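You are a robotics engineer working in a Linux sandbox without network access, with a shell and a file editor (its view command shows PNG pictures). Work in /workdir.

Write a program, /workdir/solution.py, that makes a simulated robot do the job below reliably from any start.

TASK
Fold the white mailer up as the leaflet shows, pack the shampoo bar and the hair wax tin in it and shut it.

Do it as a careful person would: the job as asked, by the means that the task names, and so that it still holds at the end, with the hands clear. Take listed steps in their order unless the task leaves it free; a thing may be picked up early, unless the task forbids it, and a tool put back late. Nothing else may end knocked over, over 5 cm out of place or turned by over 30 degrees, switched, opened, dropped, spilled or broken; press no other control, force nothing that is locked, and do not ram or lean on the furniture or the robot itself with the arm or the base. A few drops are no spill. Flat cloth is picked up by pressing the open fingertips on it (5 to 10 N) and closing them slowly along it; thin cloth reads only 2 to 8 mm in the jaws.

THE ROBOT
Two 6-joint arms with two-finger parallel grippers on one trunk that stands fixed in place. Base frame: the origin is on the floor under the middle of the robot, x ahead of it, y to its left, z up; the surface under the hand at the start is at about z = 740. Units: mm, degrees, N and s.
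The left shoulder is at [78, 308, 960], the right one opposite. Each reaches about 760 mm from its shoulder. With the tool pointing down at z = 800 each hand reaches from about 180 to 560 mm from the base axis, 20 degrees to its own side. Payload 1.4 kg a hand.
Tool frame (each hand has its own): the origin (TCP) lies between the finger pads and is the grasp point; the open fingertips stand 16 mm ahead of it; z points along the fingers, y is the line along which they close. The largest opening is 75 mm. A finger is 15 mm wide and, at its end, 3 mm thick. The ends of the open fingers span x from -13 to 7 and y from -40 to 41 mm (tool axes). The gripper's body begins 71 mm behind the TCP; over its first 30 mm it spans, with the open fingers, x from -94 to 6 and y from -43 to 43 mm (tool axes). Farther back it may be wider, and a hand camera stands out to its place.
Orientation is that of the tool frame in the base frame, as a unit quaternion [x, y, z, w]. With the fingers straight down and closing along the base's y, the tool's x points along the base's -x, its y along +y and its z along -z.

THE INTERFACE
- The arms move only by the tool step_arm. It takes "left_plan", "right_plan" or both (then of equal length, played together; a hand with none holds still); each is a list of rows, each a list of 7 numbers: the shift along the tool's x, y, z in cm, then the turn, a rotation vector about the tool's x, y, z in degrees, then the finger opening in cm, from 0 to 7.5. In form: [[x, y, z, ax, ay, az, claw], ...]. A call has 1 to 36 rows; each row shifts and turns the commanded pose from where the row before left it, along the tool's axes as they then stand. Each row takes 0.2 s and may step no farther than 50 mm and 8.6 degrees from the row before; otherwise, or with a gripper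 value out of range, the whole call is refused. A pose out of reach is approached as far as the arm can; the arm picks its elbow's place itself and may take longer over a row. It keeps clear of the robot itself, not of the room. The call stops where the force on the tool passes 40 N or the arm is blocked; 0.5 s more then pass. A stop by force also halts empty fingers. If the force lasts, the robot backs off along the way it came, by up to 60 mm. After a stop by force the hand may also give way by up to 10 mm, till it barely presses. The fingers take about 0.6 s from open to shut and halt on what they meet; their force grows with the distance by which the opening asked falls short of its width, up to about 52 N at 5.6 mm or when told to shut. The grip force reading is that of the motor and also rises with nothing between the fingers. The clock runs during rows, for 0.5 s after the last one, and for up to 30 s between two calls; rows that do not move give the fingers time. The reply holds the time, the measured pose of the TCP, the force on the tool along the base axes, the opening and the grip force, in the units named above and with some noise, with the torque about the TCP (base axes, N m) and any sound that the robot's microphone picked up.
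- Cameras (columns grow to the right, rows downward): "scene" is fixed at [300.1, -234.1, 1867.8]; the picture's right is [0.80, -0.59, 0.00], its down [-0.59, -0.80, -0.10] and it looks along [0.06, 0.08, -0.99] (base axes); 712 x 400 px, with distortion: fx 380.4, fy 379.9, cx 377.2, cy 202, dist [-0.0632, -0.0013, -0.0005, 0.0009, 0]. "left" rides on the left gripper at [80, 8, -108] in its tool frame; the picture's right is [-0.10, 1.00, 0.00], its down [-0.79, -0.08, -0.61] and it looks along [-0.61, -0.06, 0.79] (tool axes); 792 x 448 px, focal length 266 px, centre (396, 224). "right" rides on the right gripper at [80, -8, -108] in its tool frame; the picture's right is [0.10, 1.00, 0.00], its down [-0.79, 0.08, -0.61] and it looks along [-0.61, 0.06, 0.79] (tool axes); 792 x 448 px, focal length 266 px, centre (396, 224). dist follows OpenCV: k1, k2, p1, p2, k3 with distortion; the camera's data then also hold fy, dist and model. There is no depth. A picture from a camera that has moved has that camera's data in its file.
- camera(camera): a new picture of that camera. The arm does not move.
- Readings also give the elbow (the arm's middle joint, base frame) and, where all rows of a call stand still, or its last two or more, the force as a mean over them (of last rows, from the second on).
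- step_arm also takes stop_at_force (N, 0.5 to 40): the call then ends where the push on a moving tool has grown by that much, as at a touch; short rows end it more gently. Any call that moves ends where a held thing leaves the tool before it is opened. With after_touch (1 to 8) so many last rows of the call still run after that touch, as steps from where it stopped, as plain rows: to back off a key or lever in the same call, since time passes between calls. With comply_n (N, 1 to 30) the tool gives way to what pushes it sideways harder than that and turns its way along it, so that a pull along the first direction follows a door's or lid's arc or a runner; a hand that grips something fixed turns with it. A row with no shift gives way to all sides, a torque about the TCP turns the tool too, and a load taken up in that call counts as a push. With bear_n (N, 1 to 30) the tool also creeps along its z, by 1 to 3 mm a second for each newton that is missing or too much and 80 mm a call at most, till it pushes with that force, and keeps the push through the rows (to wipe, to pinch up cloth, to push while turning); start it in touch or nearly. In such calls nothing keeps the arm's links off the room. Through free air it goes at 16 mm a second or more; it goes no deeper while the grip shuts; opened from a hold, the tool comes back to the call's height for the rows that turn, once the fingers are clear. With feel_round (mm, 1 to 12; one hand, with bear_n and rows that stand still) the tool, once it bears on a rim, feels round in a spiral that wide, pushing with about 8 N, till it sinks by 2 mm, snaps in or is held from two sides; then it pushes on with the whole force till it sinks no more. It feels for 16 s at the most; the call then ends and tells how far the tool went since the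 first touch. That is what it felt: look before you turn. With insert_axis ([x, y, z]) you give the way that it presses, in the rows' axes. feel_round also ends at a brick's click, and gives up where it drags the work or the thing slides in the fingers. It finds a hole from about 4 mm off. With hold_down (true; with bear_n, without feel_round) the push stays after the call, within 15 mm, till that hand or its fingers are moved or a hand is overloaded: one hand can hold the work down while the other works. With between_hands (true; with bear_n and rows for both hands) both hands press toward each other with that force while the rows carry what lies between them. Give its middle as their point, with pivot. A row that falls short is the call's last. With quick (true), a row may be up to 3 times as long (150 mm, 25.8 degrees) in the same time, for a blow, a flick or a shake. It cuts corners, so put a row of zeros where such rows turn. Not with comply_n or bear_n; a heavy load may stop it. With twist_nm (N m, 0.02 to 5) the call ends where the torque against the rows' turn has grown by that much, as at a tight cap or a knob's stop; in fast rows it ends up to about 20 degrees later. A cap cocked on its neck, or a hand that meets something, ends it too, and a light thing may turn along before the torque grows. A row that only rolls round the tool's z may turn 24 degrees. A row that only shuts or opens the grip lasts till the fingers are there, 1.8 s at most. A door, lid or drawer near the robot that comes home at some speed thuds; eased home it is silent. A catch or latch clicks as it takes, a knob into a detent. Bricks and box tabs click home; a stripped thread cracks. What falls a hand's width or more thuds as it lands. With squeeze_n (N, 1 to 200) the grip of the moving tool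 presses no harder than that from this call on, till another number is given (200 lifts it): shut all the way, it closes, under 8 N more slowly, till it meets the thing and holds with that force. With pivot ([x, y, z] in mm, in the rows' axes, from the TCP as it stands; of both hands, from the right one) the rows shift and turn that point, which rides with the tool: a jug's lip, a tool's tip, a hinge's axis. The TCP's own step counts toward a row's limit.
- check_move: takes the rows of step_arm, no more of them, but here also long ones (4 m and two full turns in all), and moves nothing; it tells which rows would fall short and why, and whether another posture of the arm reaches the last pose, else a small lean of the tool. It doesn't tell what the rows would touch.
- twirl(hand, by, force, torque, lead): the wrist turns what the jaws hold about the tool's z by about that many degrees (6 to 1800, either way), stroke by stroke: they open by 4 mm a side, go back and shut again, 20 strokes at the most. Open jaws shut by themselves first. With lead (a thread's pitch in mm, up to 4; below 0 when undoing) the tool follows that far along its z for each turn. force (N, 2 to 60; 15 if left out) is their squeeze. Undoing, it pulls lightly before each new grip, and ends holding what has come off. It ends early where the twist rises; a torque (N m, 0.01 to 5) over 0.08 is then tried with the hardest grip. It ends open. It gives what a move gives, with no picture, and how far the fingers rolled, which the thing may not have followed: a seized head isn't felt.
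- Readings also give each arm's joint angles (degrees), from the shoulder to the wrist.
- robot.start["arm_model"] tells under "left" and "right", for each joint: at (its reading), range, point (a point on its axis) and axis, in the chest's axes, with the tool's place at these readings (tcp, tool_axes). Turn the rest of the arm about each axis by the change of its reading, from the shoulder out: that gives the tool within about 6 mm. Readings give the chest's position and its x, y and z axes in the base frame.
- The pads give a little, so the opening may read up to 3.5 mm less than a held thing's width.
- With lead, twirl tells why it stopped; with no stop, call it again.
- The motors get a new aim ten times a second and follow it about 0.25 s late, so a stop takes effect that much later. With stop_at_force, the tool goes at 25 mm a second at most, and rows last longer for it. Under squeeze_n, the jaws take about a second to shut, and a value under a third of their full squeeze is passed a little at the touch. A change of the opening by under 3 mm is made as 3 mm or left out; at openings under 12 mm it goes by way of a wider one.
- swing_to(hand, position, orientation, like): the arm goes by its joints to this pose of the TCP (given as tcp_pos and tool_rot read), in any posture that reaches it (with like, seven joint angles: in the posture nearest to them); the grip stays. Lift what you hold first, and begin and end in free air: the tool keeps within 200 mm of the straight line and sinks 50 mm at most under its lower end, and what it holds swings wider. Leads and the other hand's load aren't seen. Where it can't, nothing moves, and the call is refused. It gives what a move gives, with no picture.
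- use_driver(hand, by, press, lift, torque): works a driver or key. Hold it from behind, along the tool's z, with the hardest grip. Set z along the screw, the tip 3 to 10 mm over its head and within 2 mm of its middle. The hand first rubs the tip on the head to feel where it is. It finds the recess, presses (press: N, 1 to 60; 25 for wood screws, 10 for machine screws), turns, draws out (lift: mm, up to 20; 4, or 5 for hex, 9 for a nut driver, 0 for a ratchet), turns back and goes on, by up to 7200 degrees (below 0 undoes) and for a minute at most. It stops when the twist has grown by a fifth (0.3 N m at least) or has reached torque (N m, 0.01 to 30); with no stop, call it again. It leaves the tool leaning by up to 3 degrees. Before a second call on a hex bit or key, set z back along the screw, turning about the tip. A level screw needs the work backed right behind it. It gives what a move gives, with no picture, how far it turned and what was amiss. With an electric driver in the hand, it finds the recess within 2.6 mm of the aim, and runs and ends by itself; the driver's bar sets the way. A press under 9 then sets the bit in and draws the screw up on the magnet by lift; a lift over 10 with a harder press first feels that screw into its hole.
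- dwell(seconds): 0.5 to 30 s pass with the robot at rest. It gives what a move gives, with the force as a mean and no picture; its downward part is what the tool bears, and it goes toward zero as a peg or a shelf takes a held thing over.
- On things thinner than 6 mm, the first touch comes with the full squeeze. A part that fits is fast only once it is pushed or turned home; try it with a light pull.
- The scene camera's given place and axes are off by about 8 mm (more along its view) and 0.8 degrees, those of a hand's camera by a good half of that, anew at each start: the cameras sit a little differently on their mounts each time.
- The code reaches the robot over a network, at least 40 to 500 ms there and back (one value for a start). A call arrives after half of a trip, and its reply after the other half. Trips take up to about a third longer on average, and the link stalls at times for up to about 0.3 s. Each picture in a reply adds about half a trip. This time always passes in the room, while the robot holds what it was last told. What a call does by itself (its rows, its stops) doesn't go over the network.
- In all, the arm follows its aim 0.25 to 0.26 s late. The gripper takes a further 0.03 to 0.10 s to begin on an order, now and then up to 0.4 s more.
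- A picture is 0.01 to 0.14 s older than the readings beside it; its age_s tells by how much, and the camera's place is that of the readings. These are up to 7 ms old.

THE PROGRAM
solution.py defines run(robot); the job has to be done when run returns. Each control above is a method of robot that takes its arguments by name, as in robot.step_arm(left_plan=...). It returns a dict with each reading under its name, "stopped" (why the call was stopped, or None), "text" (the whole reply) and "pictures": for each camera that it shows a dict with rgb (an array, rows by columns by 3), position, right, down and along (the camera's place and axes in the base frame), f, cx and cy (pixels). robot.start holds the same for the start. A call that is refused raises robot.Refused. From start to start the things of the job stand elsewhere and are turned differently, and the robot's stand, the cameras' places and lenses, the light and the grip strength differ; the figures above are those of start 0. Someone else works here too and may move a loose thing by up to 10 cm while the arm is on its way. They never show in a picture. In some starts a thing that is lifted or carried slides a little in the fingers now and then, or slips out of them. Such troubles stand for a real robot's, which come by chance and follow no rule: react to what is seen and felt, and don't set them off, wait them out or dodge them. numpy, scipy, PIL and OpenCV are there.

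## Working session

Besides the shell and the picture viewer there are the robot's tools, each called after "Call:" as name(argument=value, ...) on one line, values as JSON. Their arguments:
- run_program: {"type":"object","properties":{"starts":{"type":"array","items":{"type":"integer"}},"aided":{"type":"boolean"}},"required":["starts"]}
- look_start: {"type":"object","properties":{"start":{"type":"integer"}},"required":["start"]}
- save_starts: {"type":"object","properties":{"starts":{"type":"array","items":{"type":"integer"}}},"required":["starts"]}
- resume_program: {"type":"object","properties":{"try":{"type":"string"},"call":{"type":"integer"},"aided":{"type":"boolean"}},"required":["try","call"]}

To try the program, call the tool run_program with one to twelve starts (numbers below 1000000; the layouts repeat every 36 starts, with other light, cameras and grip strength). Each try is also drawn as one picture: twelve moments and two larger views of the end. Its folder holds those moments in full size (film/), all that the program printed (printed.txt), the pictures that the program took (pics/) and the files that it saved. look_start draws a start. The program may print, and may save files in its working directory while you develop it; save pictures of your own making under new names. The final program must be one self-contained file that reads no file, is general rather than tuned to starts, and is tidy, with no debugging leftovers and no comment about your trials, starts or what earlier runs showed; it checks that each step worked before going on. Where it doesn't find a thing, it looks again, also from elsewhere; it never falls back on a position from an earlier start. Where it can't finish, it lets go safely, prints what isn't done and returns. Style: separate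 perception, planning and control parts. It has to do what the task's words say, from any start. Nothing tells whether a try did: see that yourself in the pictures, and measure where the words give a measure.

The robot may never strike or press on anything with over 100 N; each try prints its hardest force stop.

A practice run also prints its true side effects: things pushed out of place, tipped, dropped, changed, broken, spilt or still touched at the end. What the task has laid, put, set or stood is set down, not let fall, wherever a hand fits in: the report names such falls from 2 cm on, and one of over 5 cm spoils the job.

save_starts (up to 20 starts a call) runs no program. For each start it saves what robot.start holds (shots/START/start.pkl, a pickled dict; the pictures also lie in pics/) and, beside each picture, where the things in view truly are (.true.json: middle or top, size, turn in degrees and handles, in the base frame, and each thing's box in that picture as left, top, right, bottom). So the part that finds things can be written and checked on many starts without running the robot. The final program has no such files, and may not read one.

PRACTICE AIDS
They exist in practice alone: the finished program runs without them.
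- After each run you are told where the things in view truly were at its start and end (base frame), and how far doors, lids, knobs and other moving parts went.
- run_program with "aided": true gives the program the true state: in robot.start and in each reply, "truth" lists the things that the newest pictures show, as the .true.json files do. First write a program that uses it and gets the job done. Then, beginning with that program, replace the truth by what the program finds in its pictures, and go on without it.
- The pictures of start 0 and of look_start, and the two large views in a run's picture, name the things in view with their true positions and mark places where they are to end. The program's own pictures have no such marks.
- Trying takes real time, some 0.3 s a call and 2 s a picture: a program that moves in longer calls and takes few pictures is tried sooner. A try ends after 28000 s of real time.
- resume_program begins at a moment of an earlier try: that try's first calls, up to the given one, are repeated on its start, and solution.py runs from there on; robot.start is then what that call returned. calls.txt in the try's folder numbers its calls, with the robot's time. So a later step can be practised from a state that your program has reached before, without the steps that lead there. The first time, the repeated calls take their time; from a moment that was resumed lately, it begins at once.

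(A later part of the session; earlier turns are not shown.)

```bash
cd /workdir && sed -n 1,360p dev/e_job.py
```

```text
# ---------------------------------------------------------------- the job

class Job(Bench):
    """The steps of the job. Each goes by what is seen of the mailer, so it can be begun again."""
    LOOKOUTS = [(330, 340, 180), (380, 230, 260), (400, 470, 260)]

    def __init__(self, rig):
        super().__init__(rig)
        self.near_edge = self.leaflet = None
        self.things = {}

    # ---- getting to know the table

    def look_out(self):
        """Takes both hands to one lookout after another."""
        for place in self.LOOKOUTS:
            self.park(*HANDS, at=place)
            yield

    def find_blank(self):
        for _ in self.look_out():
            views = [self.rig.look(camera) for camera in CAMERAS]
            for view in views[1:]:
                self.belief.see_fingertips(view)
            found = {view: TableMap(Sight(view, self.belief)).find_blank() for view in views}
            views.sort(key=found.get, reverse=True)
            guess = self.belief.copy().move_box(level_pose(*found[views[0]][1:]), 30, 5)
            if guess.see(views, 3).confirms(0.75):
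                self.belief.x, self.belief.P = guess.x, guess.P
                return
        raise Trouble('the mailer was not found')

    def calibrate(self, *outlooks):
        """Learns the errors of each arm from pictures of the flat blank."""
        for hand in HANDS:
            for outlook in outlooks:
                middle = apply(self.frame(), BLANK_MIDDLE / 2)
                self.rig.travel(**{hand: [overlook(self.rig.chains[hand], hand, middle, *outlook)]})
                self.glance(hand, slid=0, fingertips=True)
            self.park(hand)

    def survey(self):
        self.find_blank()
        self.calibrate((60, 150, 0, 0, -35), (30, 100, 15, 0, 35))
        self.near_edge, self.leaflet = free_table(TableMap(Sight(self.rig.look('scene'), self.belief)), self.frame())
        self.things = dict(zip(HANDS, sorted((BAR, TIN), key=lambda thing: -self.locate(thing)[1])))

    # ---- handling the things

    def sight(self, thing, *cameras, ground=TABLE):
        """x, y and yaw of a thing, or None. The cameras look in turn till one has a good view of it."""
        score, place = 0.45, None
        for camera in cameras:
            fit, where = thing.find(Sight(self.rig.look(camera), self.belief), ground)
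            if fit > score:
                score, place = fit, np.array(where)
            if score > 0.66:
                break
        return place

    def locate(self, thing):
        hand = next((h for h in HANDS if self.things.get(h) is thing), 'left')
        for _ in self.look_out():
            if (place := self.sight(thing, hand, 'scene', OTHER[hand])) is not None:
                return place
        raise Trouble(f'the {thing.name} was not found')

    def is_holding(self, hand):
        return self.rig.aim(hand).opening == 0 and abs(self.rig.readings[hand].opening - Thing.WIDTH + 1.5) < 4.5

    def carry(self, hand, *aims, **options):
        self.rig.move(hand, *[aim.opened(0) for aim in aims], carrying=True, **options)
        if not self.is_holding(hand):
            raise Trouble('the thing is not between the fingers')

    def pick(self, hand, place, leans):
        """Takes up the hand's thing; returns the grip's lean and tilt, or None where the arm can't do it so."""
        rig, thing = self.rig, self.things[hand]
        rig.travel(**{hand: [overlook(rig.chains[hand], hand, place, 50, 120)]})
        if (seen := self.sight(thing, hand, 'scene')) is not None:
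            place = seen
        for _ in range(4):
            if not (plan := plan_grip(rig.chains[hand], hand, thing, place, leans)):
                return None
            rig.travel(**{hand: [grip_at(place, *plan).backed(55)]})
            before, place = place, self.sight(thing, hand)
            if place is None:
                raise Trouble(f'the {thing.name} is no longer where it was')
            turned = (place[2] - before[2] + 90) % 180 - 90
            if np.linalg.norm((place - before)[:2]) < 15 and abs(turned) < 12:
                break
        else:
            raise Trouble(f'the {thing.name} keeps moving')
        grip = grip_at(place, plan[0] + turned, *plan[1:])
        rig.place(hand, grip.backed(30), within=2)
        rig.move(hand, grip, step=10, free=True)
        rig.move(hand, grip.opened(0), squeeze_n=12, rest=6)
        self.carry(hand, grip, rest=3)
        self.carry(hand, grip.shifted(18 * UP).pushing(UP), step=8)
        return plan[1:]

    def set_aside(self, hand, lean, tilt=0.0):
        """Sets down what the hand holds, out of the way and where it is easy to take up again."""
        down = aside(hand, lean, tilt)
        self.carry(hand, down.shifted(18 * UP).pushing(UP), step=15)
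        self.carry(hand, down, step=5)
        self.rig.move(hand, down, rest=3)
        self.rig.move(hand, down.backed(60), free=True)
        self.park(hand)

    def slide(self, hand, force=6.0):
        """Tows the hand's thing under the shut fingers, from where they can't grip it toward where they can."""
        rig, thing = self.rig, self.things[hand]
        touch, way = plan_tow(rig.chains[hand], hand, thing, self.locate(thing))
        rig.travel(**{hand: [touch.shifted(70 * UP)]})
        rig.place(hand, touch.shifted(12 * UP), within=2)
        towing = touch.pushing(force * (0.4 * unit(way) - UP))
        rig.move(hand, touch.pushing(-force * UP), towing, towing.shifted(way), step=6, rest=1)
        rig.move(hand, touch.shifted(way + 3 * UP), touch.shifted(way + 70 * UP), free=True)
        self.park(hand)

    def shift(self, hand, place):
        """Brings the hand's thing to its spot at the side, or at least nearer to it."""
        if held := self.pick(hand, place, (-25, -12, 0, 12, 24, 35, 42)):
            self.set_aside(hand, *held)
        else:
            self.slide(hand)

    def make_room(self, hand):
        for _ in range(4):
            place = self.locate(self.things[hand])
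            if SIDE[hand] * place[1] > 435:
                return
            self.shift(hand, place)
        raise Trouble(f'the {self.things[hand].name} is still in the way')

    def holds(self, place):
        return (np.abs(apply(inv(self.frame()), [*place[:2], TABLE])[:2]) < [95, 65]).all()

    def fetch(self, hand, beside):
        """Brings the hand's thing next to the mailer; returns how far toward the back it sits in the fingers."""
        thing = self.things[hand]
        for _ in range(4):
            if not self.pick(hand, self.locate(thing), [35]):
                self.shift(hand, self.locate(thing))
                continue
            self.carry(hand, beside.within(self.frame()), step=15)
            self.glance('scene', OTHER[hand], slid=0.5)
            place = self.sight(thing, hand, ground=TABLE + 21)
            offset = 0.0 if place is None else (apply(inv(self.frame()), [*place[:2], TABLE]) - self.tip(hand))[1]
            if abs(offset) < 14:
                return offset
            self.set_aside(hand, 35)
        raise Trouble(f'the {thing.name} could not be gripped well')

    def pack(self, hand):
        """Lays the hand's thing in the far half of the mailer, clear of where the tuck comes down."""
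        thing, s = self.things[hand], SIDE[hand]
        if self.holds(self.locate(thing)):
            return
        level = grip_at((s * 33, 5), 90, 35, ground=CARD).pushing(UP)
        beside = level.shifted([-s * 215, -19, 18])
        down = level.shifted(-0.8 * self.fetch(hand, beside) * Y).within(about(Y, -s * 14, np.array([s * 7, 0, CARD])))
        over = down.shifted([s * 2, -6, 72])
        path = [beside.shifted(35 * UP), over.shifted([-s * 130, -12, 0]), over.shifted(-12 * Y), over]
        self.carry(hand, *[aim.within(self.frame()) for aim in path], step=15)
        self.carry(hand, *[aim.within(self.frame()) for aim in (down.shifted([s * 2, -4, 40]), down.backed(0))], step=6)
        opened = down.backed(0).opened(61)
        self.move(hand, opened, rest=3)
        way_out = [opened.shifted([s * 2, -12, 30]), *[aim.backed(0).opened(61) for aim in path[2:0:-1]]]
        self.move(hand, *way_out, step=10, free=True)
        self.park(hand)
        self.glance(*CAMERAS)
        place = self.sight(thing, *CAMERAS, ground=TABLE + CARD)
        if place is not None and not self.holds(place):
            raise Trouble(f'the {thing.name} did not stay in the mailer')

    # ---- front and back walls, with the lid to one side of the robot

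    def centre_blank(self):
        x = min(max(405, self.near_edge + 95), self.leaflet - 225)
        goal = level_pose(x, 0, 179 if abs(yaw_of(self.frame())) > 90 else 1)
        for _ in range(7):
            far, turned = apart(self.frame(), goal)
            if far < 15 and turned < 4.5:
                self.park(*HANDS)
                return self.calibrate((90, 55, 25, 20, 45), (70, 55, 25, -20, -45), (50, 60, 0, 0, 0))
            self.drag(goal, self.near_edge)
        raise Trouble('the blank would not slide into place')

    def prise(self, hand, R, push):
        """Lifts the tuck's edge by friction against one finger, so far that the lid keeps a little of the bend."""
        edge = np.array([0, 265.7, -CARD / 2])
        tip = finger_tip(R, 70, Y)
        at = tip_at(R, on_panel('tuck', edge, {}), 70, tip)
        self.approach(hand, at.shifted(14 * Y + 50 * UP), at.shifted(8 * Y + 12 * UP))
        self.move(hand, at.shifted(6 * Y + UP), at.shifted(6 * Y).pushing(-3 * UP, tip),
                  at.pushing(-2 * Y - 3 * UP, tip), at.pushing(-push * Y - 2 * UP, tip), step=3)
        path = []
        for angle in np.linspace(0, 25, 8)[1:]:
            strain = min(angle / 18, 1)
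            state = {'back': angle, 'lid': 12 * strain, 'tuck': 4 * strain}
            place = on_panel('tuck', edge, state)
            chord = unit(place - 51.5 * Y)
            aim = tip_at(rotv(0.7 * logr(panel_poses(state)['tuck'][:3, :3])) @ R, place, 70, tip)
            path.append(aim.pushing(-push * chord + 2.0 * strain * unit(UP - chord * chord[2]), tip))
        self.move(hand, *path, step=6)
        self.move(hand, *path[-2::-1], at.shifted(4 * UP), at.shifted(20 * Y + 20 * UP), step=10)
        self.glance(hand, lid=5)

    def get_under(self, hand, stroke, edge, look=True):
        """Slides the shut fingers under a raised edge."""
        out = np.array([*PANELS[stroke.panel][2], 0.0])
        under = tip_at(stroke.axes(0), [*stroke.point[:2], 1.5])
        before = under.shifted((edge - stroke.point @ out) * out)
        self.move(hand, before.shifted(30 * out + 32 * UP), step=30, rest=2 * look, free=True)
        (self.approach if look else self.place)(hand, before.shifted(14 * out + 6 * UP))
        self.move(hand, before.shifted(8 * out), under, step=4)

    def set_upright(self, hand, stroke, angle, moment):
        """Holds a wall far past upright till it only springs back to upright."""
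        for seconds in (7, 12, 20):
            _, moment = self.bend(hand, stroke, angle, 151, moment)
            self.rig.wait(seconds)
            self.move(hand, *stroke.aims(151, 62, moment, 0), step=10)
            self.glance(hand, 'scene', **{stroke.panel: 84})
            angle, moment = 62, min(moment, 300)
            if not 55 < self.angle(stroke.panel) < 81:
                break
        if self.angle(stroke.panel) < 76:
            raise Trouble(f'the {stroke.panel} wall does not stand')

    def sides(self):
        """The hand on the lid's side, the other hand, and the mailer's axis that points to the robot."""
        hand = 'right' if self.axis(-Y) @ Y > 0 else 'left'
        return hand, OTHER[hand], self.axis(-X)

    def inside_axes(self, near):
        """Tool axes for a hand between the front and back walls; near the robot it has less room to lean."""
        return hand_axes(-near, np.interp(self.frame()[0, 3], [350, 390], [12, 25]), near)

    def raise_back(self):
        pusher, holder, near = self.sides()
        R = hand_axes(Y, 52, near)
        self.hold(holder, R, (0, -25), tip_at(R, [0, -70, 70]), force=22)

        def axes(angle):
            return hand_axes(-Y, np.interp(angle, [30, 75, 110], [46, 55, 48]), near)

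        def far(angle):
            """The finger bears on the tuck, and moves in on it as the lid bends."""
            return Stroke('back', 196 - 14 * ramp(angle, 5, 38), 0, axes, {})

        stroke = Stroke('back', 50, 0, axes, {})
        if self.angle('back') < 40:
            for push in (4.5, 5.5, 6.5):
                if on_panel('tuck', 265 * Y, self.belief.angles())[2] < 9:
                    self.prise(pusher, hand_axes(-Y, 7, near), push)
            self.get_under(pusher, far(0), 265.7)
            self.move(pusher, *[far(angle).aim(angle, 300 * ramp(angle, 2, 20)) for angle in range(6, 109, 6)], step=12)
            self.move(pusher, *far(108).aims(108, 74, 300, 0), step=15)
            self.move(pusher, stroke.aim(74), step=12)
            self.belief.expect(6, lid=8).expect(5, backearL=-5, backearR=-5)
            self.set_upright(pusher, stroke, 74, 130)
        else:
            first = self.angle('back') - 20
            self.approach(pusher, stroke.aim(first).shifted(120 * Y), stroke.aim(first))
            self.set_upright(pusher, stroke, first, 130)
        self.move(pusher, self.aim(pusher).shifted(60 * Y), free=True)
        self.let_go(holder, tip_at(R, [0, -70, 70]))
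        self.glance(*CAMERAS)

    def raise_front(self):
        holder, pusher, near = self.sides()
        x = 20 * near[0]
        stroke = Stroke('front', 39, x, lambda angle: hand_axes(Y, np.interp(angle, [90, 130], [48, 57]), near), {})
        way, first = over_lid(near), self.angle('front') - 15
        if first < 15:
            angles = self.belief.angles()
            R = frame(-panel_axes('tuck', angles)[0] * np.cos(0.4) - near * np.sin(0.4), near)
            grip = tip_at(R, on_panel('tuck', [0, 243, 0], angles), 30)
            self.place(holder, grip.backed(60).shifted(60 * Y), grip.backed(45), grip, within=2)
            self.move(holder, grip.opened(0), squeeze_n=15, rest=4)
            self.approach(pusher, tip_at(stroke.axes(0), [x, -140, 25]), within=3)
            tipped = [grip.opened(0).within(about(-X, a, np.array([0, 53, 0]))) for a in (10, 20, 30)]
            self.move(holder, *tipped, step=10)
            self.belief.move_box(self.frame() @ hom(t=5 * Y), 0, 0)
            self.get_under(pusher, stroke, 112, look=False)
            self.move(holder, *tipped[1::-1], grip.opened(0), step=10)
            self.move(holder, grip, rest=2)
            self.belief.expect(3, back=angles['back'] - 2)
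            way[0], first = grip.backed(35), 20
        else:
            self.approach(pusher, stroke.aim(first).shifted(-50 * Y + 30 * UP), stroke.aim(first))
        self.glance(pusher, 'scene', slid=5, front=max(first - 14, self.angle('front')))
        R = turn(X, 5) @ self.inside_axes(near)
        self.hold(holder, R, (x, 23), *way, tip_at(R, [x, 8, 70]), force=24)
        self.glance(pusher)
        self.move(pusher, *stroke.aims(min(first, 60), 70, 280, 250), step=8)
        self.belief.expect(5, frontearL=-5, frontearR=-5)
        self.set_upright(pusher, stroke, 70, 150)
        self.move(pusher, self.aim(pusher).shifted(-50 * Y + 30 * UP), free=True)
        self.let_go(holder, tip_at(R, [x, 8, 70]), *over_lid(near)[::-1])
        self.park(*HANDS)
        self.glance(*CAMERAS)

    def face_front(self):
        """Takes the front wall between the fingers and slides the mailer round till its front faces the robot."""
        goal = level_pose(min(max(415, self.near_edge + 80), self.leaflet - 185), 0, -90)
        for _ in range(4):
            far, turned = apart(self.frame(), goal)
            if far < 12 and turned < 4:
                return
            hand, angles = 'right' if wrap(yaw_of(self.frame()) + 90) < 0 else 'left', self.belief.angles()
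            s = -SIDE[hand]
            R = turn(X, 90 - angles['front']) @ self.inside_axes(s * X)
            grip = tip_at(R, on_panel('front', [s * 20, -90, 0], angles), 30)
            way = over_lid(s * X) if turned > 40 else []
            self.approach(hand, *way, grip.backed(45).shifted(40 * UP), grip.backed(45), within=3)
            self.place(hand, grip, within=2)
            self.move(hand, grip.opened(0), squeeze_n=25, rest=4)
            now = self.frame()
            held = inv(self.rig.tool(hand)) @ now
            self.rig.move(hand, *[grip.opened(0).within(blend(now, goal, u)) for u in np.linspace(0, 1, 9)[1:]],
                          step=12, swing=5)
            self.belief.move_box(self.rig.tool(hand) @ held, 4, 3)
            self.release(hand, 60, 10)
            self.park(hand)
            self.glance(*CAMERAS, front=angles['front'])
        raise Trouble('the mailer would not turn')

    # ---- side walls, with the front to the robot

    def take_front(self, hand, lean=28):
        """Takes the front wall between the fingers, near the hand's own end of it, and presses it down upright."""
        s = -SIDE[hand]
        upright = tip_at(hand_axes(-s * X, lean, s * X), [s * (65 - 0.75 * lean), -51.5, 33], 30)
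        grip = upright.within(about(X, 90 - self.angle('front'), np.array([0, -51.5, CARD / 2])))
        self.approach(hand, grip.backed(40).shifted(30 * UP), grip.backed(40), within=3)
        self.place(hand, grip, within=2)
        self.move(hand, grip.opened(0), squeeze_n=30, rest=4)
        self.move(hand, upright.opened(0), upright.opened(0).pushing(-22 * UP))
        self.belief.loosen(2.5, 1.2).expect(1.5, front=90)

    def fold_ear(self, hand, ear, out, peak):
        angles = self.belief.angles()
        end = np.sign(PANELS[ear][3][0][1])
        first, last = np.array([(53, -8, 90), (58, -45, 82)] if end > 0 else [(45, -5, 20), (45, 20, 20)])
        stroke = Stroke(ear, 28, end * (51.5 + (9 if end > 0 else 16)),
                        lambda angle: from_side(out, *(first + (last - first) * ramp(angle, 20, 140))), angles)
        begin = min(angles[ear], 50)
        ready = stroke.aim(begin).shifted(-12 * panel_axes(ear, {**angles, ear: begin})[1])
        self.approach(hand, ready.shifted(40 * out + 75 * UP), ready.shifted(20 * out + 5 * UP), within=4)
        self.place(hand, ready, within=2)
        self.move(hand, *stroke.aims(begin, max(begin, 20), 0, 35), *stroke.aims(max(begin, 20), 70, 35, 45), step=8)
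        _, moment = self.bend(hand, stroke, 70, peak, 45, 45)
        self.rig.wait(7)
        self.move(hand, *stroke.aims(peak, 100, moment, 0), step=10)
```

```bash
cd /workdir && sed -n 360,700p dev/e_job.py
```

```text
        self.move(hand, *stroke.aims(peak, 100, moment, 0), step=10)
        away = self.aim(hand).backed(0)
        self.move(hand, away.shifted(25 * out), away.shifted(60 * out + 10 * UP), free=True)
        self.glance(hand, 'scene', **({'back': angles['back'] - 5} if end > 0 else {}), **{ear: 92})

    def nudge_back(self, hand, tag, out):
        """Pushes the back wall upright by the lid's wing."""
        angles = self.belief.angles()

        def at(back):
            point = on_panel('wing' + tag, 100 * out + 148 * Y - 5 * UP, {**angles, 'back': back})
            return tip_at(from_side(out, 53, 0, 90), point)

        first = at(angles['back'] - 8)
        self.move(hand, first.shifted(45 * out), first, at(94), at(80), step=10)
        self.move(hand, at(76), at(76).shifted(60 * out), at(95).shifted(70 * out), free=True)
        self.glance(hand, 'scene', back=84)

    def line_up_ears(self, hand, tag, out):
        """Nearly closes the fingers on both ears of a side, which sets them in line."""
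        grip = tip_at(hand_axes(Y, 38, -Y), 80 * out + 12 * Y + 13 * UP)
        wide = grip.shifted(-8 * out).opened(50)
        self.place(hand, wide.backed(45).shifted(60 * UP), wide.backed(45).shifted(15 * UP), wide, step=30, within=2)
        self.move(hand, grip.opened(20), grip.opened(4), rest=2)
        self.release(hand)
        self.belief.expect(3, **{'backear' + tag: 91, 'frontear' + tag: 91})
        self.glance(hand, 'scene')

    def fold_ears(self, hand, tag, out):
        for ear in ('backear' + tag, 'frontear' + tag):
            for peak in (156, 163):
                if self.angle(ear) < 76:
                    self.fold_ear(hand, ear, out, peak)
            if self.angle(ear) < 70:
                raise Trouble('an ear is not folded in')
        self.line_up_ears(hand, tag, out)
        for _ in range(2):
            if self.angle('back') < 82:
                self.nudge_back(hand, tag, out)

    def raise_side(self, hand, tag, out):
        def axes(angle):
            u = ramp(angle, 20, 90)
            return turn(Y, out[0] * (55 - 15 * u)) @ hand_axes(Y, 34 * u, -Y)

        holder, far, angle = OTHER[hand], Stroke('outer' + tag, 110, -15, axes, {}), self.angle('outer' + tag)
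        pressed = self.aim(holder)
        eased = pressed.backed(0).pushing(-2 * UP)
        self.approach(hand, tip_at(axes(0), 238 * out - 15 * Y + 28 * UP), within=3)
        if angle < 16:
            self.move(holder, eased, eased.backed(0).within(about(-out[0] * Y, 7, -83 * out)).shifted(4 * UP), step=8)
            self.get_under(hand, far, 209.8, look=False)
            self.move(holder, eased, pressed, step=8)
            self.belief.expect(2, **{'outer' + tag: max(angle, 5), 'inner' + tag: 3})
            self.glance(hand, slid=2.5)
        else:
            self.move(hand, far.aim(10))
        self.move(hand, *far.aims(5, 20, 0, 150), *far.aims(20, 93, 150, 130), step=12)

    def roll_over(self, hand, tag, out, sprung=0.0):
        """One finger bears the outer wall while the other rolls the inner wall over.
        A rolled wall that has sprung outward by so many degrees is first stood up again."""
        outer, top, inner = (name + tag for name in ('outer', 'top', 'inner'))

        def rolled(angle, anchored=1.0, radius=32, moment=130):
            bent = min(angle - 8, 92)
            state = {outer: 90, top: bent, inner: angle - bent}
            point = on_panel(inner, out * (151.1 + radius) - CARD / 2 * UP, state)
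            lean = min(0.47 * (180 - angle), 57)
            opening = (84.7 - point @ out) / np.cos(np.radians(lean)) if angle > 60 else 62
            aim = tip_at(astride(out, lean), point, opening, finger_tip(astride(out, lean), opening, -out))
            force = panel_axes(inner, state)[1] * moment / np.interp(angle, [90, 100], [radius + 7, radius])
            lacking = 190 - np.cross(point - 83.2 * out, force) @ np.cross(out, UP)
            return aim.pushing(force - anchored * out * max(lacking / 30, 4))

        if sprung:
            path = [rolled(115, u, 32, 0).opened(75).within(about(out[0] * Y, (1 - u) * sprung, 83.2 * out))
                    for u in np.linspace(0, 1, 5)]
            ready = path[0].backed(0).shifted(20 * Y + 8 * UP)
            self.approach(hand, ready.shifted(70 * out + 70 * UP), ready.shifted(45 * out + 15 * UP), within=2)
            self.move(hand, *path, step=8)
        else:
            self.move(hand, rolled(16, 0, 36, 60), rolled(30, 0), rolled(45, 0), rolled(60, 0), rolled(60), step=8)
        self.move(hand, *[rolled(angle) for angle in range(115 if sprung else 65, 161, 5)], step=6)

    def lock_wall(self, hand, out):
        """Pinches the rolled wall shut and brings its tabs into the slots of the floor."""
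        def pinching(lean):
            tip = finger_tip(astride(out, lean), min(self.rig.readings[hand].opening, 22), out)
            return tip_at(astride(out, lean), 84.7 * out + 32 * UP, 0, tip).pushing(-3 * out)

        for _ in range(6):
            self.move(hand, pinching(-3), pinching(7), squeeze_n=18, swing=2, rest=1)
            if self.rig.readings[hand].opening < 11.5:
                break
        if self.rig.readings[hand].opening < 4.5:
            raise Trouble('the wall is not between the fingers')
        self.draw_down(hand, out, tip_at(astride(out, 0), 80 * out + 32 * UP))
        self.release(hand, 65)
        self.belief.expect(1.5, back=90, **dict.fromkeys(side_wall(hand), 90))
        self.let_go(hand, self.press_wall(hand, out, 26).backed(70))

    def draw_down(self, hand, out, pinch):
        """Draws the inner wall down into its slots under fingers that slide on it; their squeeze sets how hard.
        Set askew, the fingers stand wider and keep better to a light squeeze."""
        askew = pinch.within(about(UP, -13 * out[0], pinch.pose[:3, 3]))
        for grip, squeeze, push in ((pinch, 7, 13), (pinch, 13, 24), (askew, 10, 26), (askew, 8, 26), (askew, 16, 31)):
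            if grip is askew:
                self.move(hand, self.aim(hand).backed(0), askew.opened(19), rest=2)
            self.move(hand, grip, squeeze_n=squeeze, rest=4 if grip is askew else 2)
            self.move(hand, grip.pushing(-push * UP), rest=1)
            if self.rig.clicked:
                return

    def press_wall(self, hand, out, force=22):
        """Presses a fingertip on top of a finished side wall."""
        touch = tip_at(turn(Y, out[0] * 30) @ hand_axes(Y, 30, -Y), 79.5 * out + 8 * Y + 64 * UP)
        self.approach(hand, touch.backed(30), touch.shifted(8 * UP), within=1.5)
        self.move(hand, touch.pushing(-3 * UP), touch.pushing(-force * UP), step=4)
        return touch

    def fold_side(self, hand):
        tag, out = hand[0].upper(), -SIDE[hand] * X
        self.take_front(OTHER[hand])
        self.glance(hand, 'scene')
        outer, top, inner = map(self.angle, side_wall(hand)[:3])
        if outer > 78:
            around = tip_at(astride(out, 0), 75 * out + 32 * UP, 45)
            self.approach(hand, around.backed(65).shifted(50 * UP), around.backed(65), within=2)
            self.move(hand, around, step=10)
        elif top + inner > 70:
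            self.roll_over(hand, tag, out, 90 - outer)
        else:
            if outer < 16:
                self.fold_ears(hand, tag, out)
            self.raise_side(hand, tag, out)
            self.roll_over(hand, tag, out)
        self.lock_wall(hand, out)
        self.release(OTHER[hand])
        self.park(*HANDS)
        if not self.rig.clicked:
            self.choose({}, *wall_shapes(hand)[:-1])
            if self.angle('outer' + tag) < 84:
                raise Trouble(f'the {hand} wall is not locked')
        self.rig.clicked = False
        self.belief.lock(*side_wall(hand))
        self.glance(*CAMERAS)

    # ---- the lid

    def crease(self, hand, out, panel, point, lid, peak, seconds):
        """Takes a flap of the lid between the fingers and turns it to a peak, and the lid to an angle."""
        angles = self.belief.angles()

        def state(u):
            return {'lid': angles['lid'] + (lid - angles['lid']) * u ** 1.5, panel: angles[panel] + u * (peak - angles[panel])}

        def pinch(u):
            bent = {**angles, **state(u)}
            R = panel_poses(bent)[panel][:3, :3] @ frame(-out - 0.64 * Y, -Y)
            return tip_at(R, on_panel(panel, point, bent))

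        self.approach(hand, pinch(0).opened(30).backed(60), within=4)
        angles = self.belief.angles()
        self.place(hand, pinch(0).opened(30), within=2)
        self.move(hand, pinch(0), squeeze_n=30, rest=4)
        self.move(hand, *[pinch(u) for u in np.linspace(0, 1, 10)[1:]])
        self.rig.wait(seconds)
        self.move(hand, pinch(0.78), pinch(0.55))
        self.release(hand, 50, 0)
        self.glance(hand, 'scene', **state(0.55))

    def push_lid_back(self, hand, out, peak, seconds):
        """Holds the lid back at a peak by a fingertip under the tuck, so that it stays farther open."""
        angles = self.belief.angles()

        def under(lid, moment=0.0):
            state = {**angles, 'lid': lid}
            R = from_side(out, 76, -8, np.clip(lid + angles['tuck'], 10, 88))
            aim = tip_at(R, on_panel('tuck', 50 * out + 236 * Y + 4 * UP, state))
            return aim.pushing(-panel_axes('tuck', state)[1] * moment / 100)

        ready = under(angles['lid'] + 6)
        self.approach(hand, ready.backed(120).shifted(30 * UP), ready.backed(50), within=2)
        self.place(hand, ready, within=2)
        self.move(hand, *[under(lid, 200) for lid in np.linspace(angles['lid'] - 8, peak, 8)], step=12)
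        self.rig.wait(seconds)
        way_back = [under(lid) for lid in np.linspace(peak, angles['lid'] / 3 + 8, 5)]
        self.move(hand, *way_back, way_back[-1].backed(90), step=12, free=True)
        self.glance(hand, 'scene', lid=0)

    def lean_lid_back(self):
        """Makes room for the left wrist over the front wall."""
        if self.angle('lid') > 3:
            self.take_front('right', 38)
            self.push_lid_back('left', -X, -24, 4)
            self.release('right')
            self.park(*HANDS)
            self.glance(*CAMERAS)
        if self.angle('lid') > 6:
            raise Trouble('the lid still leans forward')

    def fold_wing(self, hand, wing, out, peak):
        if self.angle(wing) < 20:
            self.crease(hand, out, wing, 94 * out + 165 * Y, self.angle('lid'), 55, 0.5)
        angles = self.belief.angles()

        def axes(angle):
            return from_side(out, *[np.interp(angle, [20, 90, 160], v) for v in ([62, 68, 75], [-5, -20, -36], [90, 85, 85])])

        def yielding(angle):
            return {'lid': angles['lid'] + np.interp(angle, [25, 55, 90, 160], [0, 6, 2, -5])}

        stroke, begin = Stroke(wing, 40, 158, axes, angles, yielding), max(angles[wing], 55)
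        ready = stroke.aim(angles[wing] - 16)
        self.place(hand, ready.shifted(50 * out + 10 * UP), ready, step=30, within=2)
        self.move(hand, *stroke.aims(angles[wing], begin, 0, 100), step=8)
        _, moment = self.bend(hand, stroke, begin, peak, 100, 100)
        self.rig.wait(7)
        self.move(hand, *stroke.aims(peak, 92, moment, 0), step=10)
        away = self.aim(hand).backed(0)
        self.move(hand, away.shifted(25 * out), away.shifted(70 * out + 10 * UP), free=True)
        self.glance(hand, 'scene', lid=angles['lid'], **{wing: 90})

    def fold_flaps(self, hand):
        """Folds in the wing on the hand's side, and before it the tuck if that is still to do."""
        wing, out = 'wing' + hand[0].upper(), -SIDE[hand] * X
        self.take_front(OTHER[hand], 38)
        self.glance(hand, 'scene')
        if self.angle('tuck') < 45:
            self.crease(hand, out, 'tuck', 36 * out + 226 * Y, -32, 108, 7)
        for peak in (149, 158, 165):
            if self.angle(wing) < 84:
                self.fold_wing(hand, wing, out, peak)
        self.release(OTHER[hand])
        self.park(*HANDS)
        self.glance(*CAMERAS)
        if self.angle('tuck') < 45 or self.angle(wing) < 80:
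            raise Trouble('a flap of the lid is not folded in')

    def tuck_in(self, hand, out):
        """The rear fingertip drives the lid; as it slides toward the hinge, the front one wedges the tuck in."""
        if self.angle('lid') > 32:
            self.push_lid_back(hand, out, -50, 7)
        if self.angle('tuck') < 45:
            self.crease(hand, out, 'tuck', 45 * out + 236 * Y, -32, 100, 12)
        at, begin = partial(fork, out, self.belief.angles()), self.angle('lid')
        lean = np.interp(begin, [8, 25], [-8, -26])
        first, over = at(begin - 7, lean, 89, 0, 75), at(30, -31, 88)
        self.place(hand, first.shifted(5 * UP + 140 * out), first, step=30, within=2)
        self.follow(hand, at(begin, lean - 5, 89, 90, 75), over.opened(75), over)
        self.follow(hand, at(32, -11, 86), at(36, -6, 75), at(41, -1, 65), at(45, 4, 55, opening=47))
        self.follow(hand, *[at(lid, max(lid - 42, 7), 47, opening=43) for lid in (47, 51, 57, 64)])
        self.follow(hand, at(67, 22, 64), at(73, 22, 77), at(82, 22, 79))

    def shut_lid(self, hand):
        out = -SIDE[hand] * X
        touch = self.press_wall(OTHER[hand], -out)
        self.glance(hand, 'scene')
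        at = partial(fork, out, self.belief.angles())
        if self.angle('lid') < 72 or self.angle('tuck') < 75:
            self.tuck_in(hand, out)
        else:
            self.place(hand, at(67, 22, 79, 0).backed(100), at(67, 22, 79, 0), within=2)
        self.move(hand, at(90, 22, 79, 250), step=6)
        for moment in (650, 1300):
            self.move(hand, at(90, 22, 79, moment), step=6)
            if home := self.tip(hand)[2] < apply(self.aim(hand).pose, TIP)[2] + 1:
                break
        self.rig.wait(8)
        clear = self.aim(hand).backed(0).shifted(12 * UP).opened(75)
        self.let_go(hand, clear, clear.backed(70))
        self.let_go(OTHER[hand], touch.backed(70))
        self.park(*HANDS)
        self.belief.expect(2, wingL=90, wingR=90)
        self.choose({'lid': 91, 'tuck': 88}, *OPEN_LIDS)
        if not home or self.angle('lid') < 78 or self.angle('tuck') < 75:
            raise Trouble('the lid is not shut')

    # ---- the whole

    def steps(self):
        """What each step does, the step, and for when it goes wrong: the creases to look at, and their likely angles."""
        def side(hand):
            return f'fold the {hand} wall', partial(self.fold_side, hand), ['back', *side_wall(hand)], wall_shapes(hand)

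        return [
            ('survey the table', self.survey),
            *[(f'make room on the {hand}', partial(self.make_room, hand)) for hand in HANDS],
            ('slide the blank into place', self.centre_blank),
            ('raise the back wall', self.raise_back, ['back', 'lid']),
            ('raise the front wall', self.raise_front, ['back', 'front']),
            ('turn the mailer', self.face_front),
            side('left'),
            ('lean the lid back', self.lean_lid_back, ['lid']),
            side('right'),
            *[(f'pack the thing on the {hand}', partial(self.pack, hand)) for hand in HANDS],
            ('fold the tuck and the right wing', partial(self.fold_flaps, 'right'), ['lid', 'tuck', 'wingR']),
            ('fold the left wing', partial(self.fold_flaps, 'left'), ['lid', 'wingL']),
            ('shut the lid', partial(self.shut_lid, 'left'), ['lid', 'tuck', 'wingL', 'wingR'], OPEN_LIDS),
        ]

    def break_off(self):
        """Sets down what is being carried and takes the hands away."""
        for hand in filter(self.is_holding, HANDS):
            with contextlib.suppress(Trouble):
                if np.abs(self.tip(hand)[:2]).max() < 150:
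                    high = self.aim(hand).shifted((95 - self.tip(hand)[2]) * UP)
                    self.move(hand, high, high.shifted(-SIDE[hand] * 200 * X), step=15)
                self.set_aside(hand, 35)
        self.withdraw()

    def attempt(self, what, step, creases=(), shapes=()):
        """Tries a step up to five times; tells whether it is done."""
        for tries in range(5):
            try:
                if tries and self.things:
                    self.glance(*CAMERAS, slid=4, **{name: self.angle(name) for name in creases})
                if tries and shapes:
                    self.choose({}, *shapes)
                step()
                return True
            except Trouble as trouble:
                print(f'Trouble when trying to {what}: {trouble}.')
                self.break_off()
        return False


def run(robot):
    job = Job(Rig(robot))
    steps = job.steps()
    for i, step in enumerate(steps):
        if not job.attempt(*step):
            print('Not done: ' + '; '.join(what for what, *_ in steps[i:]) + '.')
            return
    print('The mailer is folded, packed and shut.')
```

```bash
cd /workdir && cat tmp/ft.py; ls -t tmp | head -20; cat tmp/ed.py; cat dev/y_dev.py dev/z_dev.py dev/dbg.py; grep -n "fingertip" dev/*.py
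```

```text
exec(open('/workdir/tmp/ld.py').read())
run=sys.argv[1]; tiles=[]
for n in map(int,sys.argv[2:]):
    v,B,t=load(run,n); hand=v.name
    tips = np.array([(B.TIP_CORNER + [0, v.readings[hand].opening / 2, 0]) * [1, s, 1] for s in (-1, 1)])
    def project(x, points=tips): return v.pixels(apply(inv(camera_mount(hand) @ B.mount(hand, x)), points)).ravel()
    ends, roots = project(B.x).reshape(2, 2), project(B.x, tips - [0, 0, 16]).reshape(2, 2)
    found = [find_fingertip(v, e, unit(e - r)) for e, r in zip(ends, roots)]
    m=B.x[B.PART[hand]][-6:]
    chi=None
    if all(f is not None for f in found):
        at, J = B.derivative(project, B.PART[hand]); r=np.concatenate(found)-at; chi=r @ np.linalg.solve(J @ B.P @ J.T + np.eye(4), r)
    print(n,hand,'w%.1f'%v.readings[hand].opening,'mount',np.degrees(m[:3]),m[3:],'resid',[None if f is None else f-e for f,e in zip(found,ends)],chi)
    im=np.clip(v.rgb[:,:,::-1],0,255).astype('uint8'); row=[]
    for e,f in zip(ends,found):
        u0,v0=int(e[0])-40,int(e[1])-40
        c=cv2.resize(im[v0:v0+80,u0:u0+80],(240,240),interpolation=cv2.INTER_CUBIC)
        cv2.circle(c,tuple(((e-[u0,v0]+.5)*3).astype(int).tolist()),3,(0,0,255),1)
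        if f is not None: cv2.circle(c,tuple(((f-[u0,v0]+.5)*3).astype(int).tolist()),3,(0,255,0),1)
        row.append(c)
    c=np.hstack(row); cv2.putText(c,'%d %s'%(n,hand),(4,18),0,0.6,(255,0,255),2); tiles.append(c)
while len(tiles)%3: tiles.append(0*tiles[0])
cv2.imwrite('/workdir/tmp/a.png',np.vstack([np.hstack(tiles[i:i+3]) for i in range(0,len(tiles),3)]))
a.png
pc.py
ft3.py
ft2.pkl
ft2.py
ft.py
plan.json
packed2.py
seq.py
pv3.py
packed.py
dev_backup_090
final_090.py
wl.py
dev_backup_089
d20.py
d19.py
fc.py
inb2.py
inb.py
def sub(f,a,b):
    f='/workdir/dev/'+f
    s=open(f).read(); assert s.count(a)==1,(f,a,s.count(a)); open(f,'w').write(s.replace(a,b))
def between(f,a,b,new):
    """replaces from the start of a up to (not including) b"""
    f='/workdir/dev/'+f
    s=open(f).read(); assert s.count(a)==1,(f,a,s.count(a)); i=s.index(a); j=s.index(b,i+1) if b else len(s); open(f,'w').write(s[:i]+new+s[j:])

# ================================================================ DEV HARNESS
import pickle, os, time, glob, json, sys, traceback
LOGF = open('log.txt', 'w') if '/runs/' in os.getcwd() else None
def log(*a):
    print(*a, file=LOGF, flush=True)
np.set_printoptions(suppress=True, precision=1, linewidth=200)
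class Spy:
    def __init__(s, robot, n=0):
        s._r = robot; s.n = n; s.start = robot.start; s.Refused = robot.Refused; s.truth = robot.start.get('truth', []); s.t = 0; s.last = robot.start
        s.txt = open('texts.txt', 'w'); s.told = {}; s.known = {}
    def __getattr__(s, name):
        f = getattr(s._r, name)
        def g(**kw):
            r = f(**kw); s.n += 1
            print(s.n, name, {k: (len(v) if k.endswith('plan') else v) for k, v in kw.items()}, '\n', r['text'], file=s.txt, flush=True)
            if r.get('truth'): s.truth = r['truth']
            if 't' in r: s.t = r['t']; s.last = r
            s.reply = r
            for l in r['text'].split('\n'):
                if 'heard' in l: log('   **', s.n, l)
            return r
        return g
SHORT = {'front wall':'front','back wall':'back','lid':'lid','tuck flap':'tuck'}
for w, c in (('right','R'),('left','L')):
    SHORT.update({w+' outer wall':'outer'+c, w+' wall top':'top'+c, w+' inner wall':'inner'+c, w+' back ear':'backear'+c, w+' front ear':'frontear'+c, w+' lid wing':'wing'+c})
def truth_of(spy):
    ang = {}; box = None
    for t in spy.truth:
        n = t['name'].replace('white mailer', '').strip()
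        if n == '': box = (*t['centre'], t['yaw'], t['tilt'])
        elif n in SHORT: ang[SHORT[n]] = t['now']
    return box, ang
def items_of(spy):
    return {t['name'].split()[-1]: (*t['centre'], t['yaw'], t['tilt']) for t in spy.truth if t['name'] in ('shampoo bar', 'hair wax tin')}
def nm(n): return n.replace('frontear', 'fe').replace('backear', 'be')
def ints(v): return '[' + ' '.join('%.0f' % a for a in v) + ']'
def changes(spy):
    """truth that has changed since it was last told"""
    box, ang = truth_of(spy); out = []
    for k, v in [('box', box), *items_of(spy).items()]:
        if v and (k not in spy.told or np.abs(np.subtract(v, spy.told[k])).max() >= 2):
            spy.told[k] = v; out.append(k + ints(v))
    for k, v in ang.items():
        if abs(v - spy.told.get(k, 0)) >= 2.5:
            spy.told[k] = v; out.append('%s=%.0f' % (nm(k), v))
    return ' '.join(out)
def errors(rig):
    box, ang = truth_of(rig.robot); B = rig.belief; b = B.x[B.BOX]; A = B.angles()
    s = 'B[%.0f %.0f %.0f]' % (*b[:2], wrap(np.degrees(b[5])))
    if box: s += ' err[%.1f %.1f %.1f]' % (b[0] - box[0], b[1] - box[1], wrap(np.degrees(b[5]) - box[3]))
    return s + ' ' + ' '.join('%s=%.0f/%.0f' % (nm(k), A[k], ang[k]) for k in ang if abs(A[k] - ang[k]) > 3.5)
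def caller(skip=('move', 'place', 'play', 'travel', 'logged_play', 'logged_glance', 'logged_sight', 'park', 'carry', 'approach')):
    f = sys._getframe(1); names = []
    while f and len(names) < 1:
        if f.f_code.co_name not in skip: names.append('%s:%d' % (f.f_code.co_name, f.f_lineno))
        f = f.f_back
    return names[0]
def Mf(rig): return rig.belief.frame()
from scipy.spatial import ConvexHull, cKDTree
def hull_points(H, step=2.5):
    c = ConvexHull(H); P = []
    for t in H[c.simplices]:
        n = int(max(np.linalg.norm(t - np.roll(t, 1, 0), axis=1)) / step) + 1
        i, j = np.mgrid[:n + 1, :n + 1]; k = i + j <= n
        P.append(t[0] + np.outer(i[k] / n, t[1] - t[0]) + np.outer(j[k] / n, t[2] - t[0]))
    P = np.vstack(P); return P[np.unique(np.round(P / (step * 0.7)), axis=0, return_index=True)[1]], c.equations
_HC = {}
def hand_model(h, w):
    k = (h, round(w))
    if k not in _HC:
        parts = [hull_points(H) for H in hand_hulls(h, w)]
        P = np.vstack([p for p, _ in parts]); _HC[k] = (P, np.concatenate([[i] * len(p) for i, (p, _) in enumerate(parts)]), cKDTree(P), [e for _, e in parts])
    return _HC[k]
PARTS = ['f%d' % i for i in range(5)] * 2 + ['body', 'wrist', 'stalk', 'cam']
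def hand_dist(h, T, w, X):
    P, part, tree, EQ = hand_model(h, w)
    Y = apply(inv(T), X); d, j = tree.query(Y)
    near = np.nonzero(d < 25)[0]
    if len(near):
        ins = np.min([(Y[near] @ E[:, :3].T + E[:, 3]).max(1) for E in EQ], 0)
        d[near] = np.where(ins < 0, ins, d[near])
    i = d.argmin()
    return d[i], PARTS[part[j[i]]], i
def hands_gap(TL, wl, TR, wr):
    P, part = hand_model('right', wr)[:2]
    d, a, i = hand_dist('left', TL, wl, apply(TR, P[::5]))
    return '%.0f %s-%s' % (d, a, PARTS[part[::5][i]])
_G = {n: (lambda g: g[inside(PANELS[n][3], g)])(np.mgrid[-214:215:2.5, -113:267:2.5].reshape(2, -1).T) for n in NAMES}
_G = {n: np.vstack([np.c_[g, np.zeros(len(g))], EDGE_AT[EDGE_PANEL == i]]) for i, (n, g) in enumerate(_G.items())}
def box_gaps(h, T, w, angles, limit=12):
    """T in the mailer frame with z=0 on the table"""
    out = []; PP = panel_poses(angles)
    for n in NAMES:
        d, a, i = hand_dist(h, T, w, apply(PP[n], _G[n]) + [0, 0, 1.5])
        if d - 1.5 < limit: out.append('%s:%s %.0f' % (n, a, d - 1.5))
    P, part = hand_model(h, w)[:2]; z = apply(T, P)[:, 2]; k = part >= 10
    if z[k].min() < 25: out.append('table:%s %.0f' % (PARTS[part[k][z[k].argmin()]], z[k].min()))
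    return ' | '.join(out)

_play, _look, _glance, _sight, _attempt = Rig.play, Rig.look, Bench.glance, Job.sight, Job.attempt
def logged_play(rig, paths, *a, **k):
    try:
        return _play(rig, paths, *a, **k)
    except Trouble as t:
        log('   !! STOP', t); raise
    finally:
        M = inv(Mf(rig)); spy = rig.robot; s = ''
        for h in paths:
            r = rig.readings[h]; tip = apply(M @ rig.tool(h), TIP); m = rig.chains[h].margin(r.q)
            s += ' %s%s d%s F%s w%.0f%s' % (h[0], ints(tip), ints(tip - apply(M @ paths[h][-1].pose, TIP)), ints(M[:3, :3] @ r.force), r.opening, ' MARGIN%.0f' % m if m < 4 else '')
        log('%d t%.0f %s%s | %s' % (spy.n, spy.t, caller(), s, changes(spy)))
def logged_look(rig, cam):
    B = rig.belief.copy(); v = _look(rig, cam); spy = rig.robot
    d = {k: a for k, a in v.__dict__.items() if k not in ('shade', 'cool', 'green')}; d['tint'] = rig.tints[cam]; d['rgb'] = np.clip(d['rgb'], 0, 255).astype('uint8')
    pickle.dump((d, B, truth_of(spy), items_of(spy)), open('v_%03d.pkl' % spy.n, 'wb'))
    return v
def logged_glance(self, *cams, **k):
    spy = self.rig.robot; n = spy.n + 1; fit = None; t = time.process_time()
    try:
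        fit = _glance(self, *cams, **k); return fit
    finally:
        log('  G %d-%d %s %s %s %.1fs %s | %s' % (n, spy.n, caller(), ''.join(c[0] for c in cams), '%.2f/%d' % (fit.found.mean() if len(fit.found) else 0, len(fit.found)) if fit else 'FAILED', time.process_time() - t, errors(self.rig), changes(spy)))
        pickle.dump((self.belief, k), open('g_%03d.pkl' % spy.n, 'wb'))
def logged_sight(self, thing, *cams, **k):
    place = _sight(self, thing, *cams, **k); spy = self.rig.robot; t = items_of(spy).get(thing.name.split()[-1])
    log('  S %d %s %s %s %s true %s' % (spy.n, caller(), thing.name.split()[-1], ''.join(c[0] for c in cams), None if place is None else ints(place), t and ints(t)))
    return place
def logged_attempt(self, what, step, *more):
    rig = self.rig; spy = rig.robot; rig.robot = None
    pickle.dump((self, what), open('ck_%d.pkl' % spy.n, 'wb')); rig.robot = spy
    log('==== %d t%.0f %s' % (spy.n, spy.t, what))
    if what == PLAN.get('stop'): raise SystemExit
    if LIMIT[0] < time.time(): log('time limit'); raise SystemExit
    return _attempt(self, what, step, *more)
_withdraw = Job.break_off
def logged_withdraw(self):
    log('#### TROUBLE', self.rig.robot.n, repr(sys.exc_info()[1])); TROUBLES.append(1)
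    if len(TROUBLES) > PLAN.get('troubles', 99): raise SystemExit
    return _withdraw(self)
TROUBLES = []; LIMIT = [time.time() + 1e6]
def hook():
    Rig.play, Rig.look, Bench.glance, Job.sight, Job.attempt, Job.break_off = logged_play, logged_look, logged_glance, logged_sight, logged_attempt, logged_withdraw
PLAN = {}
def run(robot):
    hook(); PLAN.update(json.load(open('/workdir/tmp/plan.json'))); LIMIT[0] = time.time() + 60 * PLAN.get('minutes', 1e4)
    start = os.getcwd().split('start')[-1].split('_')[0]; res = PLAN.get('resume', {}).get(start)
    if int(start) in PLAN.get('botch', []):
        _follow = Bench.follow; count = [0]
        def botched(self, hand, *aims, **k):
            count[0] += 1
            if count[0] in (2, 3, 4): aims = [Aim(a.pose @ hom(t=[0, np.sign((a.pose[:3, 1] @ -Y)) * 11, 0]), a.opening + 22, a.load * 0.6) for a in aims]
            return _follow(self, hand, *aims, **k)
        Bench.follow = botched
    for name, when in PLAN.get('fail', {}).get(start, []):
        def inject(name=name, when=when):
            original = getattr(Job, name); count = [0]
            def failing(self, *a, **k):
                count[0] += 1
                if count[0] == when: raise Trouble('injected before ' + name)
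                return original(self, *a, **k)
            setattr(Job, name, failing)
        inject()
    if res:
        job, first = pickle.load(open(glob.glob('/workdir/runs/%s*/ck_%d.pkl' % tuple(res))[0], 'rb'))
        job.rig.robot = Spy(robot, res[1])
        job.things = {h: BAR if t == BAR.name else TIN for h, t in job.things.items()}
    else:
        job = Job(Rig(Spy(robot))); first = None
    steps = job.steps()
    if first: steps = steps[[s[0] for s in steps].index(first):]
    try:
        for step in steps:
            if step[0] in PLAN.get('skip', []): continue
            if not job.attempt(*step):
                log('GAVE UP', step[0]); return
        log('DONE', job.rig.robot.t, errors(job.rig)); job.rig.robot.told = {}; log(changes(job.rig.robot))
    except SystemExit:
        log('EXIT')
    except Exception:
        log('CRASH', traceback.format_exc())
Thing.__reduce__ = lambda self: (str, (self.name,))
def draw(B,view,s=1,hands=True,pts=False,flip=True):
    img=cv2.resize(np.clip(view.rgb[:,:,::-1],0,255).astype('uint8'),None,fx=s,fy=s,interpolation=cv2.INTER_CUBIC)
    Tc=B.camera(view)
    def line(a,b,col):
        if a[2]>20 and b[2]>20:
            u=np.clip((view.pixels(np.array([a,b]))+0.5)*s-0.5,-9000,9000)
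            cv2.line(img,tuple((u[0]*16).astype(int).tolist()),tuple((u[1]*16).astype(int).tolist()),col,1,cv2.LINE_AA,4)
    if pts:
        e=Outline(view,Tc,B.box(),B.angles(),B.robot_depth(view,Tc))
        if len(e.uv):
          off,fd=e.match(view,3)
          for u,f,o,g in zip(e.uv,e.core,off,fd):
            cv2.circle(img,tuple((((u+0.5)*s-0.5)*16).astype(int).tolist()),20,((0,200,0) if f else (255,120,0)) if g and abs(o)<1.5 else (0,0,255),-1,cv2.LINE_AA,4)
    else:
      PP=panel_poses(B.angles())
      for n in NAMES:
        T=inv(Tc)@B.box()@PP[n]; P=np.array([[x,y,0] for x,y in PANELS[n][3]],float)
        P[:,2]=1.5*np.sign(inv(T)[2,3]); Y=apply(T,P)
        for a,b in zip(Y,np.roll(Y,-1,0)): line(a,b,(0,0,255))
    if hands:
      for h,r in view.readings.items():
        T=inv(Tc)@B.tool(h,r.pose,r.q)
        for H in hand_hulls(h,r.opening)[:None if h!=view.name else 11]:
            Y=apply(T,H)
            if (Y[:,2]>15).all():
                hull=cv2.convexHull((((view.pixels(Y)+0.5)*s-0.5)*16).astype(np.int32)); cv2.polylines(img,[hull],True,(0,255,255),1,cv2.LINE_AA,4)
    return img[::-1,::-1].copy() if flip and view.name!='scene' else img
def tile(ims,f='tmp/a.png',cols=2,w=1584):
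    ims=[cv2.resize(i,(ims[0].shape[1],ims[0].shape[0])) for i in ims]
    while len(ims)%cols: ims.append(np.zeros_like(ims[0]))
    im=np.vstack([np.hstack(ims[i:i+cols]) for i in range(0,len(ims),cols)])
    s=min(1,w/im.shape[1]); cv2.imwrite(f,cv2.resize(im,None,fx=s,fy=s,interpolation=cv2.INTER_AREA))
dev/b_percept.py:57:def find_fingertip(view, uv, up):
dev/b_percept.py:329:    def see_fingertips(self, view):
dev/b_percept.py:330:        """Ties a hand's camera to its open fingertips; tells whether both were found."""
dev/b_percept.py:338:        found = [find_fingertip(view, e, unit(e - r)) for e, r in zip(ends, roots)]
dev/c_plan.py:82:    """The way of a fingertip that pushes a panel round its crease from outside."""
dev/c_plan.py:106:        """The panel's angle, somewhere near the given one, when the fingertip is at this place."""
dev/c_plan.py:182:    """The frames through which two fingertips can slide the flat blank toward a goal, and each hand's track."""
dev/d_control.py:189:        """Moves a free hand, and corrects it till its fingertips are that near (mm) to the last aim."""
dev/d_control.py:198:        """How far (mm) the fingertips give for each newton, as a matrix."""
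dev/d_control.py:254:    def glance(self, *cameras, slid=1.5, fingertips=False, **bent):
dev/d_control.py:257:        if fingertips:
dev/d_control.py:258:            self.belief.see_fingertips(views[0])
dev/d_control.py:308:        """Pushes a panel round till the fingertip tells that it is at the peak; returns that angle and the moment."""
dev/d_control.py:333:        """Slides the flat blank some way toward a goal under one fingertip of each hand."""
dev/dry.py:84:def glance(self, *cams, slid=0, fingertips=False, **bent):
dev/e_job.py:26:                self.belief.see_fingertips(view)
dev/e_job.py:41:                self.glance(hand, slid=0, fingertips=True)
dev/e_job.py:475:        """Presses a fingertip on top of a finished side wall."""
dev/e_job.py:533:        """Holds the lid back at a peak by a fingertip under the tuck, so that it stays farther open."""
dev/e_job.py:601:        """The rear fingertip drives the lid; as it slides toward the hinge, the front one wedges the tuck in."""
```

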